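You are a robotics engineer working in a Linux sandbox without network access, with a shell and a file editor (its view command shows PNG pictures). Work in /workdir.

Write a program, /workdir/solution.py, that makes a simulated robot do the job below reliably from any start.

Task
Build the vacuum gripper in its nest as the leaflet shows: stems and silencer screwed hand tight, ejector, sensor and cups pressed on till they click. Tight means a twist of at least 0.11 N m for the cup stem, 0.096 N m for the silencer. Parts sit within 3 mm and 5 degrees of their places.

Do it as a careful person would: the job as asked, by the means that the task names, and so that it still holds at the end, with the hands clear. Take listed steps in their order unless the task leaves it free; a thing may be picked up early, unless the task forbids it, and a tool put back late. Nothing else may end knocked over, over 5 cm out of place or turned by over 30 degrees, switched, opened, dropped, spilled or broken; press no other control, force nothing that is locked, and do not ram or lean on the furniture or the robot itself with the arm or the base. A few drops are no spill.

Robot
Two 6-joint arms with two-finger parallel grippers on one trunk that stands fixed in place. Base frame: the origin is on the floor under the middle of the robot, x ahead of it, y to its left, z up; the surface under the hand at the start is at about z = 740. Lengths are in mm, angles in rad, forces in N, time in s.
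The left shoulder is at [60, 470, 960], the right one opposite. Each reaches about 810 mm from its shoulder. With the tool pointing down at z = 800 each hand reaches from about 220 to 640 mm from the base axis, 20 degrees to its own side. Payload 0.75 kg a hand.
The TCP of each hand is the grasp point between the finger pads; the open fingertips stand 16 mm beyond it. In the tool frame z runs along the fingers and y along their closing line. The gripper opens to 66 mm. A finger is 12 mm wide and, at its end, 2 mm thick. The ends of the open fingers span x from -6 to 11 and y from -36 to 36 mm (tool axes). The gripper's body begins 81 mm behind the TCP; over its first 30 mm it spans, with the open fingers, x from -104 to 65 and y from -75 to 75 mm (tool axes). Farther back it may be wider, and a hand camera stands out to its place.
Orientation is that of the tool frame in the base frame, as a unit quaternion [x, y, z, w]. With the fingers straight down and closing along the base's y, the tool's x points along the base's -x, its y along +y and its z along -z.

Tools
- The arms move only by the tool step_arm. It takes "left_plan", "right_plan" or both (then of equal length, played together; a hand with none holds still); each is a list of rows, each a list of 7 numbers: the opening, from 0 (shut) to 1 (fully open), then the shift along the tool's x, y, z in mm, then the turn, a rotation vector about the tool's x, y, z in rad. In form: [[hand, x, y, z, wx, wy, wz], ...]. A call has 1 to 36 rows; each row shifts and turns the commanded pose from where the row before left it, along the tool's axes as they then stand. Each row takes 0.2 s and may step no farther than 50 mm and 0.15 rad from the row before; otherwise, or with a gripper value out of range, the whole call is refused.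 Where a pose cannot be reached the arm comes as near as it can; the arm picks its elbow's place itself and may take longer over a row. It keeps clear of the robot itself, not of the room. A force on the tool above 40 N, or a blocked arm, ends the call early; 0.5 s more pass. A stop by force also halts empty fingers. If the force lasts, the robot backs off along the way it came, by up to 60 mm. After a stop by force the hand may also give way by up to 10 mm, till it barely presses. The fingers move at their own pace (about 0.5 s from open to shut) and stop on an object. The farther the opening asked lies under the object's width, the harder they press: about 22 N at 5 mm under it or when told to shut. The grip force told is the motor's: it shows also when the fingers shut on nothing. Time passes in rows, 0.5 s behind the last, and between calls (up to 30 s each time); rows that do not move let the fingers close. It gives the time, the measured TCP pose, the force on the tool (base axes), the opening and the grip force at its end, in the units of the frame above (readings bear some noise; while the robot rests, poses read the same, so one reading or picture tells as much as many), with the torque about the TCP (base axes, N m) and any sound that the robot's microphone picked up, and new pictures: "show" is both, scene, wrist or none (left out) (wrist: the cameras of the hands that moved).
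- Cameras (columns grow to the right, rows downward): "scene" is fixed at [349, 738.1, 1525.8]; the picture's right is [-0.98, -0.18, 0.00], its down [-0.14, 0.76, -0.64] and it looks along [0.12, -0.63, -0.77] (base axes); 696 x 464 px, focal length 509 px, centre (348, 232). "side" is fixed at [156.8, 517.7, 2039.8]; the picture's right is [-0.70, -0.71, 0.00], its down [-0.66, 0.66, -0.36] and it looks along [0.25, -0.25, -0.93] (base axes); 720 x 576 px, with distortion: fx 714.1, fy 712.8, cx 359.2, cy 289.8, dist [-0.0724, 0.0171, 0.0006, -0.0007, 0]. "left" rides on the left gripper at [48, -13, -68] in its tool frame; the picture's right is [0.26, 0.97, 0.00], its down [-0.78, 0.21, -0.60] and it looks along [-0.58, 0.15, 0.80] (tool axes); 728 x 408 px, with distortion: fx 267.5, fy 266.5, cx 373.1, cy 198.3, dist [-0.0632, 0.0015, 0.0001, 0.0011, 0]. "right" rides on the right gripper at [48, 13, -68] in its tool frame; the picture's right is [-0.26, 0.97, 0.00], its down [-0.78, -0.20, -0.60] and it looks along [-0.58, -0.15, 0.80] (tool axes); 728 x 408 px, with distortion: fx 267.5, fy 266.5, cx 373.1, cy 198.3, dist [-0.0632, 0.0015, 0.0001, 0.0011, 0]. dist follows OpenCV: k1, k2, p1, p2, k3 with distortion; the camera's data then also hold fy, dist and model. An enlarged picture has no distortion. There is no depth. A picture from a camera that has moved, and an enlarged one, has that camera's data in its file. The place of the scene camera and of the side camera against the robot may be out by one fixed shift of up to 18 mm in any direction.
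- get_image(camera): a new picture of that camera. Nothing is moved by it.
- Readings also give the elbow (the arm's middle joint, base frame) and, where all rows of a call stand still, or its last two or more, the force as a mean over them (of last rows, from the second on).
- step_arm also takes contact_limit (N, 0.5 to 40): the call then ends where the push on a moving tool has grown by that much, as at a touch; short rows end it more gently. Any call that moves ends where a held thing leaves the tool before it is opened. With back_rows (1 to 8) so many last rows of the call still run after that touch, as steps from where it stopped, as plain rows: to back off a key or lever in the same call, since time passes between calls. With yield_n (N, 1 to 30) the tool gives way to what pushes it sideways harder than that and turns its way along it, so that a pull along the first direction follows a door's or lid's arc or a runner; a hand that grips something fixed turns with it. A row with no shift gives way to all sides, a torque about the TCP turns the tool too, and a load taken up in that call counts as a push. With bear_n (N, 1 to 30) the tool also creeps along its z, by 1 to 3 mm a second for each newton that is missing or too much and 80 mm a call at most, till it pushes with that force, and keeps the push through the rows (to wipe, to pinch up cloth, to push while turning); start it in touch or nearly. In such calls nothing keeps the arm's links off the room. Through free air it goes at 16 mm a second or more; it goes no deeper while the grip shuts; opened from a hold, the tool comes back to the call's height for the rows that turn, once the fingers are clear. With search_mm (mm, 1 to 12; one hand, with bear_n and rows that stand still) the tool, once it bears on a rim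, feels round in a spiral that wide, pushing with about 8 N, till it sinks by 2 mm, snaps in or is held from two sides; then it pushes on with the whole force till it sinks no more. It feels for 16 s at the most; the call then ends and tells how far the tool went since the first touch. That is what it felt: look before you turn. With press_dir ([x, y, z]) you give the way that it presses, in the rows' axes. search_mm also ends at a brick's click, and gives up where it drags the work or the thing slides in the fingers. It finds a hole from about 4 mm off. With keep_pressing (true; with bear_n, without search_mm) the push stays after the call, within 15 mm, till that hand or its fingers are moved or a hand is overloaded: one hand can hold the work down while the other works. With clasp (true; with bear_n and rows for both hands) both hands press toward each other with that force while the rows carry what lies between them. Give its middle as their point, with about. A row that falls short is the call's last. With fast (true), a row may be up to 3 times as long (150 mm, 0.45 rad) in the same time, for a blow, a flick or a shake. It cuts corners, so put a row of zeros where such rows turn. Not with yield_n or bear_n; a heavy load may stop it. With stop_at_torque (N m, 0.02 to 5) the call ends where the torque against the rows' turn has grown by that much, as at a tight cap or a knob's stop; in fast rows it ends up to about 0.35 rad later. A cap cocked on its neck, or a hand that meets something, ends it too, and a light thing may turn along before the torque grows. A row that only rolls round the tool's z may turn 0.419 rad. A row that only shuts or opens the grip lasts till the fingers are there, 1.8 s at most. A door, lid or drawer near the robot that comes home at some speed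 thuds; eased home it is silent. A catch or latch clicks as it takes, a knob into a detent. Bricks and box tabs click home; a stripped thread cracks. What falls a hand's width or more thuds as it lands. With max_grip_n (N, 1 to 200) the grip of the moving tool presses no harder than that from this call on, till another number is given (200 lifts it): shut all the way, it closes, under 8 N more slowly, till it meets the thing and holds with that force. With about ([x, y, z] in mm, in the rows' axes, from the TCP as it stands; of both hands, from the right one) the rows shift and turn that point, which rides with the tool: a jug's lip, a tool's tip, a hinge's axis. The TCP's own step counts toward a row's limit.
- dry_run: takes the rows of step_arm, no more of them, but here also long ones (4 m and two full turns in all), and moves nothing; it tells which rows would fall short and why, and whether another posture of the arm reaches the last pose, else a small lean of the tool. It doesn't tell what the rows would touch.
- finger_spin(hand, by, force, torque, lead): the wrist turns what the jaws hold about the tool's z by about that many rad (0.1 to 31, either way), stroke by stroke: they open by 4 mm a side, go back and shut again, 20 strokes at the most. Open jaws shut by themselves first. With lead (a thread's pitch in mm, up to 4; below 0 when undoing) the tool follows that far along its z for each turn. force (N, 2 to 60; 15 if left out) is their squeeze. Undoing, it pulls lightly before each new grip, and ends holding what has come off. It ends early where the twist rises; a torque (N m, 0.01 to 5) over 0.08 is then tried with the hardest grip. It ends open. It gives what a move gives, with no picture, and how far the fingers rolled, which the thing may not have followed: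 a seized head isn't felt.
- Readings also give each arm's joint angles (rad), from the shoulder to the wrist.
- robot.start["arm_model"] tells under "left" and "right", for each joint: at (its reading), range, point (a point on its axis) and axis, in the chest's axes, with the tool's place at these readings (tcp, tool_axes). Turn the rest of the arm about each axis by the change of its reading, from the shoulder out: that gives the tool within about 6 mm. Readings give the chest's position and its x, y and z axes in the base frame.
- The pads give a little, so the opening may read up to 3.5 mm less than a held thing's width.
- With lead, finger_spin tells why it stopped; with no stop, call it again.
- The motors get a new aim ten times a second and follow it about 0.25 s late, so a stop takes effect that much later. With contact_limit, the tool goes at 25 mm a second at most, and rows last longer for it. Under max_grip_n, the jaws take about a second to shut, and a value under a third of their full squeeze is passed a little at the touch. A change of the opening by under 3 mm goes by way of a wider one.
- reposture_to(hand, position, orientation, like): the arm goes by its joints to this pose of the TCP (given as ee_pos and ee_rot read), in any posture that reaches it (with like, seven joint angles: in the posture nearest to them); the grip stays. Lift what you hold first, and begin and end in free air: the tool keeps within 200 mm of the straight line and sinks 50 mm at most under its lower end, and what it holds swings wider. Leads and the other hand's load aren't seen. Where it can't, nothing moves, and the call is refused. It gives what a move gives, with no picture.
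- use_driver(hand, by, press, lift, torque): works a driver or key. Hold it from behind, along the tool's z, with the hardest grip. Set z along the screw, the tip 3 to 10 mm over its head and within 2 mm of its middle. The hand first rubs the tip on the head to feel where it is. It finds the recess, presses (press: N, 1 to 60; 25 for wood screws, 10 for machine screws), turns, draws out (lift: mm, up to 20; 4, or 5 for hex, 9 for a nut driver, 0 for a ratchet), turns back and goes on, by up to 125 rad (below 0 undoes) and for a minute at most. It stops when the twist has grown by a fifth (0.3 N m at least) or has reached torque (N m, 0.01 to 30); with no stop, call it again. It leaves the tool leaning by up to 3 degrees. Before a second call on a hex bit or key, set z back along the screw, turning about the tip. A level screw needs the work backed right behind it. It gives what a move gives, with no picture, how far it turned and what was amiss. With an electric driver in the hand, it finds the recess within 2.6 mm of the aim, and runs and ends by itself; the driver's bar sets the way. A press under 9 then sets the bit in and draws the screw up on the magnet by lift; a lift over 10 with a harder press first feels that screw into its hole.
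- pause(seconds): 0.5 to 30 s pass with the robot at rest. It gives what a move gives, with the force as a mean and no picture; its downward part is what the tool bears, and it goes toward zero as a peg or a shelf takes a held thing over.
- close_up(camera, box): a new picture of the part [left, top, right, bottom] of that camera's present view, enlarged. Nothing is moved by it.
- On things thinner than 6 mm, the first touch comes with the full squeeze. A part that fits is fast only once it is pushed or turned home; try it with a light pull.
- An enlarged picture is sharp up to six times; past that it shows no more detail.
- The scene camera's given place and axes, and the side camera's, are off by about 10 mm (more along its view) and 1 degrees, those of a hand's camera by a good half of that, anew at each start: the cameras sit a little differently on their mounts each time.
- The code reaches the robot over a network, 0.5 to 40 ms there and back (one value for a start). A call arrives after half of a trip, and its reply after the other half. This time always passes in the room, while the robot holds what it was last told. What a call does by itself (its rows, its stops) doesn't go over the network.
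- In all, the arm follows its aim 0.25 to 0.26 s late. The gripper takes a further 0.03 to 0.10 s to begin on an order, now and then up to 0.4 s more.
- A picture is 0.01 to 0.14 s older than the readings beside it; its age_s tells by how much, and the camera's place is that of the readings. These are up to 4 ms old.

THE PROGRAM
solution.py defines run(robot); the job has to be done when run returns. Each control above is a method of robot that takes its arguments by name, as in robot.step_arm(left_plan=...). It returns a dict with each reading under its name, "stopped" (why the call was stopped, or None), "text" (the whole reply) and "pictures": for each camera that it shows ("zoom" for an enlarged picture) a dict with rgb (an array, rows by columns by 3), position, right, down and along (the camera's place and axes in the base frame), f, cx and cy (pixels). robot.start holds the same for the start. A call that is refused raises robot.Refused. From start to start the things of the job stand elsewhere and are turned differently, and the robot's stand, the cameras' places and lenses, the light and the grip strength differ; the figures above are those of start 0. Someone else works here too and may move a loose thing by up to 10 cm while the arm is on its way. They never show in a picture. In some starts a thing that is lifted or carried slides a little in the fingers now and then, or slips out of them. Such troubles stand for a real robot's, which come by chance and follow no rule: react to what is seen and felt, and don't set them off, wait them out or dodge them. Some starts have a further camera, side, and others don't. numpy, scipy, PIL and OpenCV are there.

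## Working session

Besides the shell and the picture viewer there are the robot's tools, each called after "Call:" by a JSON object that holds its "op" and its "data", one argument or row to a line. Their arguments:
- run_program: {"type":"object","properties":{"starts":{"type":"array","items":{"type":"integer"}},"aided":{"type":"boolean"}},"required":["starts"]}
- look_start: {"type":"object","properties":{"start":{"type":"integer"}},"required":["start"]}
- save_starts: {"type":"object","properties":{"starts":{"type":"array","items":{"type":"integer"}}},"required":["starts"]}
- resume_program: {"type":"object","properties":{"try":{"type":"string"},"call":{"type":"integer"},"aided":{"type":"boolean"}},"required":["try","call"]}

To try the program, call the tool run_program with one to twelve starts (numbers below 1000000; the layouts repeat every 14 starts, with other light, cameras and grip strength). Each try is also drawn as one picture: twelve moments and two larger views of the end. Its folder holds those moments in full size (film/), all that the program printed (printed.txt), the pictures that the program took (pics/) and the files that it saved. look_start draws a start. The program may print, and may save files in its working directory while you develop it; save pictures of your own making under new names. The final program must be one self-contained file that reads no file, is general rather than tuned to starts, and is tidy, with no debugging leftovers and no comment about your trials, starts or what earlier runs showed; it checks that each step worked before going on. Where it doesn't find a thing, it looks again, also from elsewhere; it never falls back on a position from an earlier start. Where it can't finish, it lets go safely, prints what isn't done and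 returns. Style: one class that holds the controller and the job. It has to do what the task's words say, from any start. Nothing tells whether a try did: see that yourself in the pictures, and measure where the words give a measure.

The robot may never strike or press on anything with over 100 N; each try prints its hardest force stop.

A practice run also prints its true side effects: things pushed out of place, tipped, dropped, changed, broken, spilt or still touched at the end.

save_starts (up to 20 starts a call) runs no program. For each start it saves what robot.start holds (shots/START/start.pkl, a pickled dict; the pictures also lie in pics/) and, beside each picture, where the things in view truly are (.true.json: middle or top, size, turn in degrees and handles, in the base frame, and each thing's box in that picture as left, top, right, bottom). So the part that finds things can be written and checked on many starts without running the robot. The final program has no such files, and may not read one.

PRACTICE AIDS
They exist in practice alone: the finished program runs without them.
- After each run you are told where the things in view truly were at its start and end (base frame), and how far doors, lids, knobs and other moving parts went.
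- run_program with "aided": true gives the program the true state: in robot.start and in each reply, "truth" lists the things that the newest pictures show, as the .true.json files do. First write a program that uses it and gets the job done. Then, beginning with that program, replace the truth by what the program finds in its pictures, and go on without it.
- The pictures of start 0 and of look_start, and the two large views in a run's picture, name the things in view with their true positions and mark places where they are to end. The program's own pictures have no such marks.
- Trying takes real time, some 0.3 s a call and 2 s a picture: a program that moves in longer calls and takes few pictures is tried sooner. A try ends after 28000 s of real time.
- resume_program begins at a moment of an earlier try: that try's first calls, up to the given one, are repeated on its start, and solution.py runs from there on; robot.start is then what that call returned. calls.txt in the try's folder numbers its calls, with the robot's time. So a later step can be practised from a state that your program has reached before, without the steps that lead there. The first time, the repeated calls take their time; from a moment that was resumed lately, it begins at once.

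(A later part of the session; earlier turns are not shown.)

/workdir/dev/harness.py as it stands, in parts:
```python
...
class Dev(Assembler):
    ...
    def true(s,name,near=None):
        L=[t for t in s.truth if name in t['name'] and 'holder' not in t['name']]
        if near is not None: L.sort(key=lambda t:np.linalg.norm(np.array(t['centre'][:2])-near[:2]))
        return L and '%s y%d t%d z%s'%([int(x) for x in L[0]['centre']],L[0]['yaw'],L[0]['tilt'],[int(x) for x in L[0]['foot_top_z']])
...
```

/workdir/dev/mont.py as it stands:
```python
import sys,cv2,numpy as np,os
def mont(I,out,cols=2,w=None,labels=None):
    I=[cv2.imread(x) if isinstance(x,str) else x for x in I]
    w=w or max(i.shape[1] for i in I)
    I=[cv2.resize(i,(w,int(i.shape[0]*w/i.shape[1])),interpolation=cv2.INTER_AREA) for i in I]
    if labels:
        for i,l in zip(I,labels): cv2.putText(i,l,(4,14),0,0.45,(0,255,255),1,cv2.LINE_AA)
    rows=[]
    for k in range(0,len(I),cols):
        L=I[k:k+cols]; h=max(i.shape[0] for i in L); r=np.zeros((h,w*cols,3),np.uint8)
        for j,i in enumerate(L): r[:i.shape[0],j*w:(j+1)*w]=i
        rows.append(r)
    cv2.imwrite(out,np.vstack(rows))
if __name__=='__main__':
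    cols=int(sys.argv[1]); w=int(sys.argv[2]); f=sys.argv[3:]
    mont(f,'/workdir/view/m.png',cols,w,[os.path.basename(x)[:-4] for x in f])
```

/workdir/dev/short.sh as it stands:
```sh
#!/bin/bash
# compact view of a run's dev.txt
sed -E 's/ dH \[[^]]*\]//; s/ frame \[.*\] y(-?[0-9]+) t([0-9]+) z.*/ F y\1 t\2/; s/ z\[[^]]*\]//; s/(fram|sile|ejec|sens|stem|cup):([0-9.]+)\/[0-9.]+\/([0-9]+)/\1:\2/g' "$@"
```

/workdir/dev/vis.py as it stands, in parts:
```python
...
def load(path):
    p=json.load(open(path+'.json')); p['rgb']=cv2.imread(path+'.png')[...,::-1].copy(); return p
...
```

```bash
cd /workdir; bash dev/short.sh runs/030_start1/dev.txt | grep -E "CHECKPOINT|TROUBLE|screw|height|!!|engage|press [12][0-9]" | cut -c1-220 | head -120
```

```text
#34 t40 CHECKPOINT silencer [0. 0.] real 61
#51 t61 CHECKPOINT held real 99
#51 t61  engage lean 0 [-100.0 0.0 100.0]
#96 t145   screw 4.17 turns 3 -3 1 0 4 6 4 3 4 3 4 0 25 23
#103 t155   height 0.45 fram:1.00 fram:0.67 sile:0.74 [524, 150, 806] y170 t0 F y-91 t0
#105 t158 CHECKPOINT ejector [ 0. 43.] real 266
#131 t185 CHECKPOINT held real 304
#131 t185  engage lean 0 [-100.0 -52.0 -4.0]
#151 t206    !! step_arm snap None
#151 t206   press 24 True 5 [-0.0 0.3 -9.9] [-2.2, 1.3, 14.2]
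#158 t212   height -0.66 fram:0.98 fram:0.63 ejec:0.77 [525, 193, 800] y105 t1 F y-91 t0
#160 t217 CHECKPOINT sensor [  0. -43.] real 361
#173 t232 CHECKPOINT held real 384
#173 t232  engage lean 0 [-100.0 -68.0 -36.0]
#259 t301    !! step_arm snap None
#259 t301   press 20 True 4 [0.2 -0.1 -7.9] [-0.2, -0.9, 9.6]
#266 t308   height 0.42 fram:0.99 fram:0.69 sens:0.85 [524, 107, 802] y-162 t1 F y-90 t0
#268 t312 CHECKPOINT stem [ 49. -78.] real 547
#284 t332 CHECKPOINT held real 577
#284 t332  engage lean 25 [-44.0 12.0 44.0]
#348 t474   screw 4.31 turns 12 10 11 7 9 9 9 1 9 9 6 10 8 0 8 0 8 1 15 14 41 12 42
#355 t483   height -0.06 fram:1.00 fram:0.66 stem:0.63 [572, 71, 807] y-30 t0 F y-91 t0
#357 t487 CHECKPOINT stem [-49. -78.] real 863
#372 t502 CHECKPOINT held real 889
#372 t502  engage lean 0 [-100.0 0.0 100.0]
#409 t576   screw 4.17 turns 5 4 4 5 6 7 6 2 3 2 2 4 26 26
#416 t586   height 0.01 fram:0.88 fram:0.73 stem:0.80 [474, 73, 807] y-110 t0 F y-91 t0
#418 t591 CHECKPOINT stem [49. 78.] real 1055
#431 t606 CHECKPOINT held real 1086
#431 t606  engage lean 0 [-100.0 0.0 100.0]
#475 t689    !! step_arm None stopped in row 4 (left hand): the held thing left the tool; the commanded pose is now the measured one
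#475 t689   screw 4.31 turns 4 3 8 7 3 6 7 1 4 7 9 5 29 13 10 -2
#475 t689 TROUBLE the left arm stopped: stopped in row 4 (left hand): the held thing left the tool; the commanded pose is now the measured one
#478 t694 CHECKPOINT stem [49. 78.] real 1246
#482 t696   height 0.68 fram:0.93 fram:0.87 stem:0.70 [572, 229, 807] y-52 t0 F y-89 t0
#486 t707   screw 4.58 turns 30 -3
#486 t707 TROUBLE the stem is not in the fingers
#488 t710 CHECKPOINT stem [49. 78.] real 1271
#492 t713   height 0.71 fram:0.93 fram:0.86 stem:0.71 [572, 229, 807] y-54 t0 F y-89 t0
#496 t724    !! step_arm None stopped in row 4 (left hand): the held thing left the tool; the commanded pose is now the measured one
#496 t724   screw 4.72 turns 27 -3
#496 t724 TROUBLE the left arm stopped: stopped in row 4 (left hand): the held thing left the tool; the commanded pose is now the measured one
#499 t729 CHECKPOINT stem [49. 78.] real 1295
#503 t731   height 0.88 fram:0.99 fram:0.86 stem:0.64 [572, 229, 807] y-55 t0 F y-89 t0
#507 t742    !! step_arm None stopped in row 4 (left hand): the held thing left the tool; the commanded pose is now the measured one
#507 t742   screw 4.86 turns 30 -5
#507 t742 TROUBLE the left arm stopped: stopped in row 4 (left hand): the held thing left the tool; the commanded pose is now the measured one
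#510 t747 CHECKPOINT stem [49. 78.] real 1319
#514 t749   height 0.80 fram:0.95 fram:0.86 stem:0.72 [572, 229, 807] y-54 t0 F y-89 t0
#519 t761   screw 5.28 turns 15 31 29
#526 t769   height 0.85 fram:0.97 fram:0.84 stem:0.71 [574, 227, 807] y-56 t0 F y-91 t0
#528 t773 CHECKPOINT stem [-49.  78.] real 1363
#541 t787 CHECKPOINT held real 1390
#541 t787  engage lean 0 [-100.0 0.0 100.0]
#590 t871   screw 4.17 turns 9 1 -2 1 7 9 2 -2 -1 -1 1 -4 26 31
#597 t880   height 0.90 fram:0.99 fram:0.87 stem:0.72 [476, 229, 807] y-110 t0 F y-91 t0
#599 t885 CHECKPOINT cup [ 49. -78.] real 1556
#660 t951 CHECKPOINT held real 1666
#660 t951  engage lean 20 [-24.0 0.0 24.0]
#684 t973    !! step_arm snap None
#685 t973   press 12 True 0 [0.0 0.0 0.0] None
#692 t980   height -0.83 fram:0.00 fram:0.53 cup:0.75 [572, 71, 833] y-78 t0 F y-91 t0
#692 t980 CHECKPOINT cup [-49. -78.] real 1729
#735 t1034 CHECKPOINT held real 1816
#735 t1034  engage lean 20 [-100.0 0.0 100.0]
#750 t1049    !! step_arm snap None
#750 t1049   press 12 True 3 [0.9 -0.5 -6.1] [1.5, -1.6, 5.7]
#757 t1056   height -0.71 fram:0.97 fram:0.63 cup:0.73 [475, 72, 833] y-68 t0 F y-90 t0
#757 t1056 CHECKPOINT cup [49. 78.] real 1867
#802 t1112 CHECKPOINT held real 1957
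#802 t1112  engage lean 20 [-100.0 0.0 100.0]
#819 t1128    !! step_arm snap None
#819 t1128   press 12 True 3 [0.2 -0.1 -4.9] [-5.1, 2.2, 5.2]
#826 t1136   height 0.19 fram:0.92 fram:0.76 cup:0.76 [574, 227, 833] y-59 t0 F y-91 t0
#826 t1136 CHECKPOINT cup [-49.  78.] real 2013
#871 t1189 TROUBLE the cup is no longer there
#873 t1194 CHECKPOINT cup [-49.  78.] real 2102
#957 t1276 TROUBLE no cup is found within reach
#957 t1276 CHECKPOINT cup [-49.  78.] real 2239
#1037 t1355 TROUBLE no cup is found within reach
#1037 t1355 CHECKPOINT cup [-49.  78.] real 2358
#1118 t1435 TROUBLE no cup is found within reach
#1118 t1435 CHECKPOINT cup [-49.  78.] real 2495
#1198 t1514 TROUBLE no cup is found within reach
```

```bash
cd /workdir; ls runs/030_start1/*.jpg | head -12; ls runs/030_start1/*.jpg | tail -12; python3 -c "
import json
for t in json.load(open('shots/0/pics/000_scene.true.json'))['things']: print(t)" | cut -c1-220; cat /tmp/tq.py; ls runs/030_start1/pics | head -12
```

```text
runs/030_start1/o0010_fingers.jpg
runs/030_start1/o0010_fingers1.jpg
runs/030_start1/o0019_calib.jpg
runs/030_start1/o0019_calib1.jpg
runs/030_start1/o0019_calib2.jpg
runs/030_start1/o0019_calib3.jpg
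runs/030_start1/o0025_fingers.jpg
runs/030_start1/o0025_fingers1.jpg
runs/030_start1/o0034_calib.jpg
runs/030_start1/o0034_calib1.jpg
runs/030_start1/o0034_calib2.jpg
runs/030_start1/o0034_calib3.jpg
runs/030_start1/o1123_id.jpg
runs/030_start1/o1127_id.jpg
runs/030_start1/o1128_id.jpg
runs/030_start1/o1132_id.jpg
runs/030_start1/o1143_id.jpg
runs/030_start1/o1149_id.jpg
runs/030_start1/o1168_id.jpg
runs/030_start1/o1174_id.jpg
runs/030_start1/o1192_id.jpg
runs/030_start1/o1193_id.jpg
runs/030_start1/o1197_id.jpg
runs/030_start1/o1198_id.jpg
{'name': 'silencer', 'centre': [539.0, 382.0, 770.0], 'size': [21.0, 18.0, 37.0], 'yaw': -95.0, 'tilt': 0, 'foot_top_z': [751.0, 788.0], 'box': [274, 336, 288, 354]}
{'name': 'ejector cartridge', 'centre': [544.0, 436.0, 764.0], 'size': [22.0, 22.0, 37.0], 'yaw': -95.0, 'tilt': 0, 'foot_top_z': [745.0, 782.0], 'box': [261, 365, 277, 385]}
{'name': 'vacuum sensor', 'centre': [535.0, 329.0, 766.0], 'size': [18.0, 18.0, 37.0], 'yaw': -95.0, 'tilt': 0, 'foot_top_z': [747.0, 784.0], 'box': [285, 308, 297, 325]}
{'name': 'cup stem', 'centre': [414.0, 479.0, 771.0], 'size': [22.0, 22.0, 41.0], 'yaw': -101.0, 'tilt': 0, 'foot_top_z': [750.0, 791.0], 'box': [338, 407, 353, 425]}
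{'name': 'cup stem', 'centre': [404.0, 432.0, 771.0], 'size': [22.0, 22.0, 41.0], 'yaw': -101.0, 'tilt': 0, 'foot_top_z': [750.0, 791.0], 'box': [350, 379, 364, 396]}
{'name': 'cup stem', 'centre': [395.0, 385.0, 771.0], 'size': [22.0, 22.0, 41.0], 'yaw': -101.0, 'tilt': 0, 'foot_top_z': [750.0, 791.0], 'box': [361, 352, 375, 369]}
{'name': 'cup stem', 'centre': [385.0, 337.0, 771.0], 'size': [22.0, 22.0, 41.0], 'yaw': -101.0, 'tilt': 0, 'foot_top_z': [750.0, 791.0], 'box': [371, 327, 384, 344]}
{'name': 'suction cup', 'centre': [479.0, -10.0, 773.0], 'size': [36.0, 36.0, 30.0], 'yaw': -76.0, 'tilt': 0, 'foot_top_z': [758.0, 787.0], 'box': [348, 170, 365, 189]}
{'name': 'suction cup', 'centre': [495.0, -74.0, 773.0], 'size': [36.0, 36.0, 30.0], 'yaw': -76.0, 'tilt': 0, 'foot_top_z': [758.0, 787.0], 'box': [346, 149, 362, 167]}
{'name': 'suction cup', 'centre': [510.0, -138.0, 773.0], 'size': [36.0, 36.0, 30.0], 'yaw': -76.0, 'tilt': 0, 'foot_top_z': [758.0, 787.0], 'box': [344, 130, 360, 148]}
{'name': 'suction cup', 'centre': [526.0, -202.0, 773.0], 'size': [36.0, 36.0, 30.0], 'yaw': -76.0, 'tilt': 0, 'foot_top_z': [758.0, 787.0], 'box': [342, 112, 358, 129]}
{'name': 'cup holder', 'centre': [502.0, -106.0, 752.0], 'size': [264.0, 42.0, 24.0], 'yaw': -76.0, 'tilt': 0, 'foot_top_z': [740.0, 764.0], 'box': [341, 118, 367, 203]}
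{'name': 'gripper frame', 'centre': [524.0, 150.0, 771.0], 'size': [186.0, 128.0, 46.0], 'yaw': -90.0, 'tilt': 0, 'foot_top_z': [748.0, 794.0], 'box': [273, 191, 360, 279]}
{'name': 'stem holder', 'centre': [399.0, 408.0, 749.0], 'size': [192.0, 42.0, 18.0], 'yaw': -101.0, 'tilt': 0, 'foot_top_z': [740.0, 758.0], 'box': [327, 323, 394, 442]}
{'name': 'fittings holder', 'centre': [539.0, 382.0, 749.0], 'size': [162.0, 42.0, 18.0], 'yaw': -95.0, 'tilt': 0, 'foot_top_z': [740.0, 758.0], 'box': [252, 305, 309, 402]}
import sys,pickle,numpy as np
from scipy.spatial.transform import Rotation as Ro
for run in sys.argv[1:]:
    L=pickle.load(open(f'runs/{run}/log.pkl','rb')); cur=[]
    def flush():
        global cur
        if len(cur)>5:
            print(run,'n',cur[0][0],'lean %.0f'%cur[0][3],'grip',cur[-1][4]); c=cur[-26:]
            print('  base z',' '.join('%3d'%round(x[1]*100) for x in c)); print('  tool z',' '.join('%3d'%round(x[2]*100) for x in c))
        cur=[]
    for e in L:
        r=e['r']
        if e['call']!='step_arm' or 'left_plan' not in e['kw']: flush(); continue
        P=np.array(e['kw']['left_plan'])
        if P[-1,0]==0 and P[:,6].sum()>.15:
            z=Ro.from_quat(r['left_ee_rot']).as_matrix()[:,2]; T=np.array(r['left_torque'])
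            cur.append((e['n'],T[2],T@z/z[2],np.degrees(np.arccos(-z[2])),r['left_finger_force']))
    flush()
000_left.json
000_left.png
000_right.json
000_right.png
000_scene.json
000_scene.png
000_side.json
000_side.png
010_left.json
010_left.png
011_zoom.json
011_zoom.png
```

```bash
cd /workdir; python3 dev/mont.py 2 728 runs/030_start1/o0019_calib.jpg runs/030_start1/o0019_calib1.jpg runs/030_start1/o0019_calib2.jpg runs/030_start1/o0034_calib.jpg; cat > /tmp/tq2.py <<'E'
import sys,pickle,numpy as np,glob
from scipy.spatial.transform import Rotation as Ro
for run in sys.argv[1:]:
    L=pickle.load(open(f'{run}/log.pkl','rb')); cur=[]
    def flush():
        global cur
        if len(cur)>5:
            print(run,'n',cur[0][0],'lean %.0f'%cur[0][3],'grip',cur[-1][4]); c=cur[-30:]
            print('  base z',' '.join('%3d'%round(x[1]*100) for x in c)); print('  axis  ',' '.join('%3d'%round(x[2]*100) for x in c))
        cur=[]
    for e in L:
        r=e['r']
        if e['call']!='step_arm' or 'left_plan' not in e['kw'] or 'left_ee_rot' not in r: flush(); continue
        P=np.array(e['kw']['left_plan'])
        if P[-1,0]==0 and P[:,6].sum()>.15:
            R=Ro.from_quat(r['left_ee_rot']).as_matrix(); T=np.array(r['left_torque']); F=np.array(r['left_ft_force'])
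            d=-R@np.array([3,0,11.])/1000
            cur.append((e['n'],T[2],T[2]+np.cross(d,F)[2],np.degrees(np.arccos(-R[2,2])),r['left_finger_force']))
    flush()
E
python3 /tmp/tq2.py runs/02[6-9]* runs/030*
```

```text
runs/026_start0 n 70 lean 3 grip 21.9
  base z  12   8   1   2   0   4   1   0   1   2   5   3  11  16  17
  axis    14  12   6   4   5   9   1   0   4   6   7   3  13  21  20
runs/026_start0 n 255 lean 25 grip 22.0
  base z   6   4   5   3   6   7   7   9   0  10   9  20   6  18   5  24  11  18   7  19  11  19   8  17  12  22  15  19   9  21
  axis     7   6   6   4   6   8   7  11   0  12   9  22   6  20   5  26  11  20   7  21  11  21   8  19  13  24  15  21   9  23
runs/026_start7 n 71 lean 20 grip 33.7
  base z   6   6   0   4   9   2   2   6   7   8   5   0   1   1   6   4   8  16  17
  axis     7   7   0   5  10   2   3   7   8   9   6   0   2   1   7   4   9  16  18
runs/026_start7 n 344 lean 45 grip 33.7
  base z   3   4   5   8   2   5   0   5   5   3   6   5   0   5   0   3   8   6   6   6   1   4  10   7   1   3   5  12  31  33
  axis     4   5   6   9   3   6   2   6   6   5   7   6   1   7   2   4  10   7   8   7   2   5  11   8   2   5   7  13  32  35Traceback (most recent call last):
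  File "/tmp/tq2.py", line 4, in <module>
    L=pickle.load(open(f'{run}/log.pkl','rb')); cur=[]
                  ~~~~^^^^^^^^^^^^^^^^^^^^^^^
FileNotFoundError: [Errno 2] No such file or directory: 'runs/027_start0/log.pkl'
```

View /workdir/view/m.png

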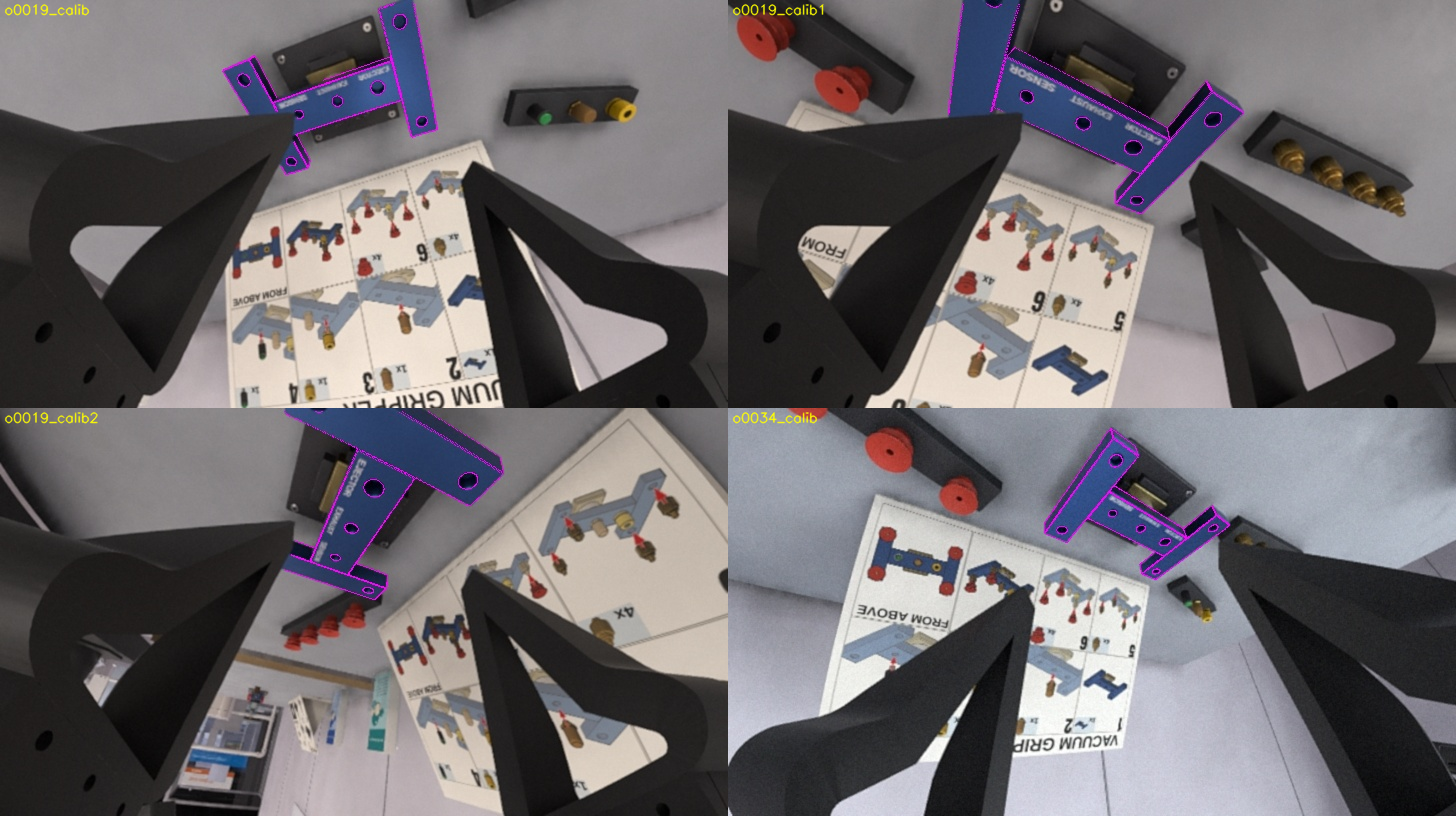

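```bash
cd /workdir; python3 /tmp/tq2.py $(for d in runs/02[7-9]* runs/030*; do [ -f $d/log.pkl ] && echo $d; done)
```

```text
runs/030_start1 n 76 lean 4 grip 33.0
  base z   3  -3   1   0   4   6   4   3   4   3   4   0  25  23
  axis     4   1   5   3   5   8   8   3   7   8   7   0  27  24
runs/030_start1 n 309 lean 27 grip 32.8
  base z  12  10  11   7   9   9   9   1   9   9   6  10   8   0   8   0   8   1  15  14  41  12  42
  axis    15  13  14  10  12  12  12   2  12  11   8  13  11  -1  11  -1  11   0  18  13  44  11  45
runs/030_start1 n 389 lean 3 grip 33.2
  base z   5   4   4   5   6   7   6   2   3   2   2   4  26  26
  axis    10   9   8   8   9  11   8   2   7   6   2   4  28  30
runs/030_start1 n 452 lean 4 grip 25.6
  base z   4   3   8   7   3   6   7   1   4   7   9   5  29  13  10  -2
  axis     5   7  10  10   3   9  10   1   6   9  13   5  32  17  10  -3
runs/030_start1 n 570 lean 3 grip 32.8
  base z   9   1  -2   1   7   9   2  -2  -1  -1   1  -4  26  31
  axis    11   4   0   2   8  11   5  -2   1   2   3  -3  28  33
```

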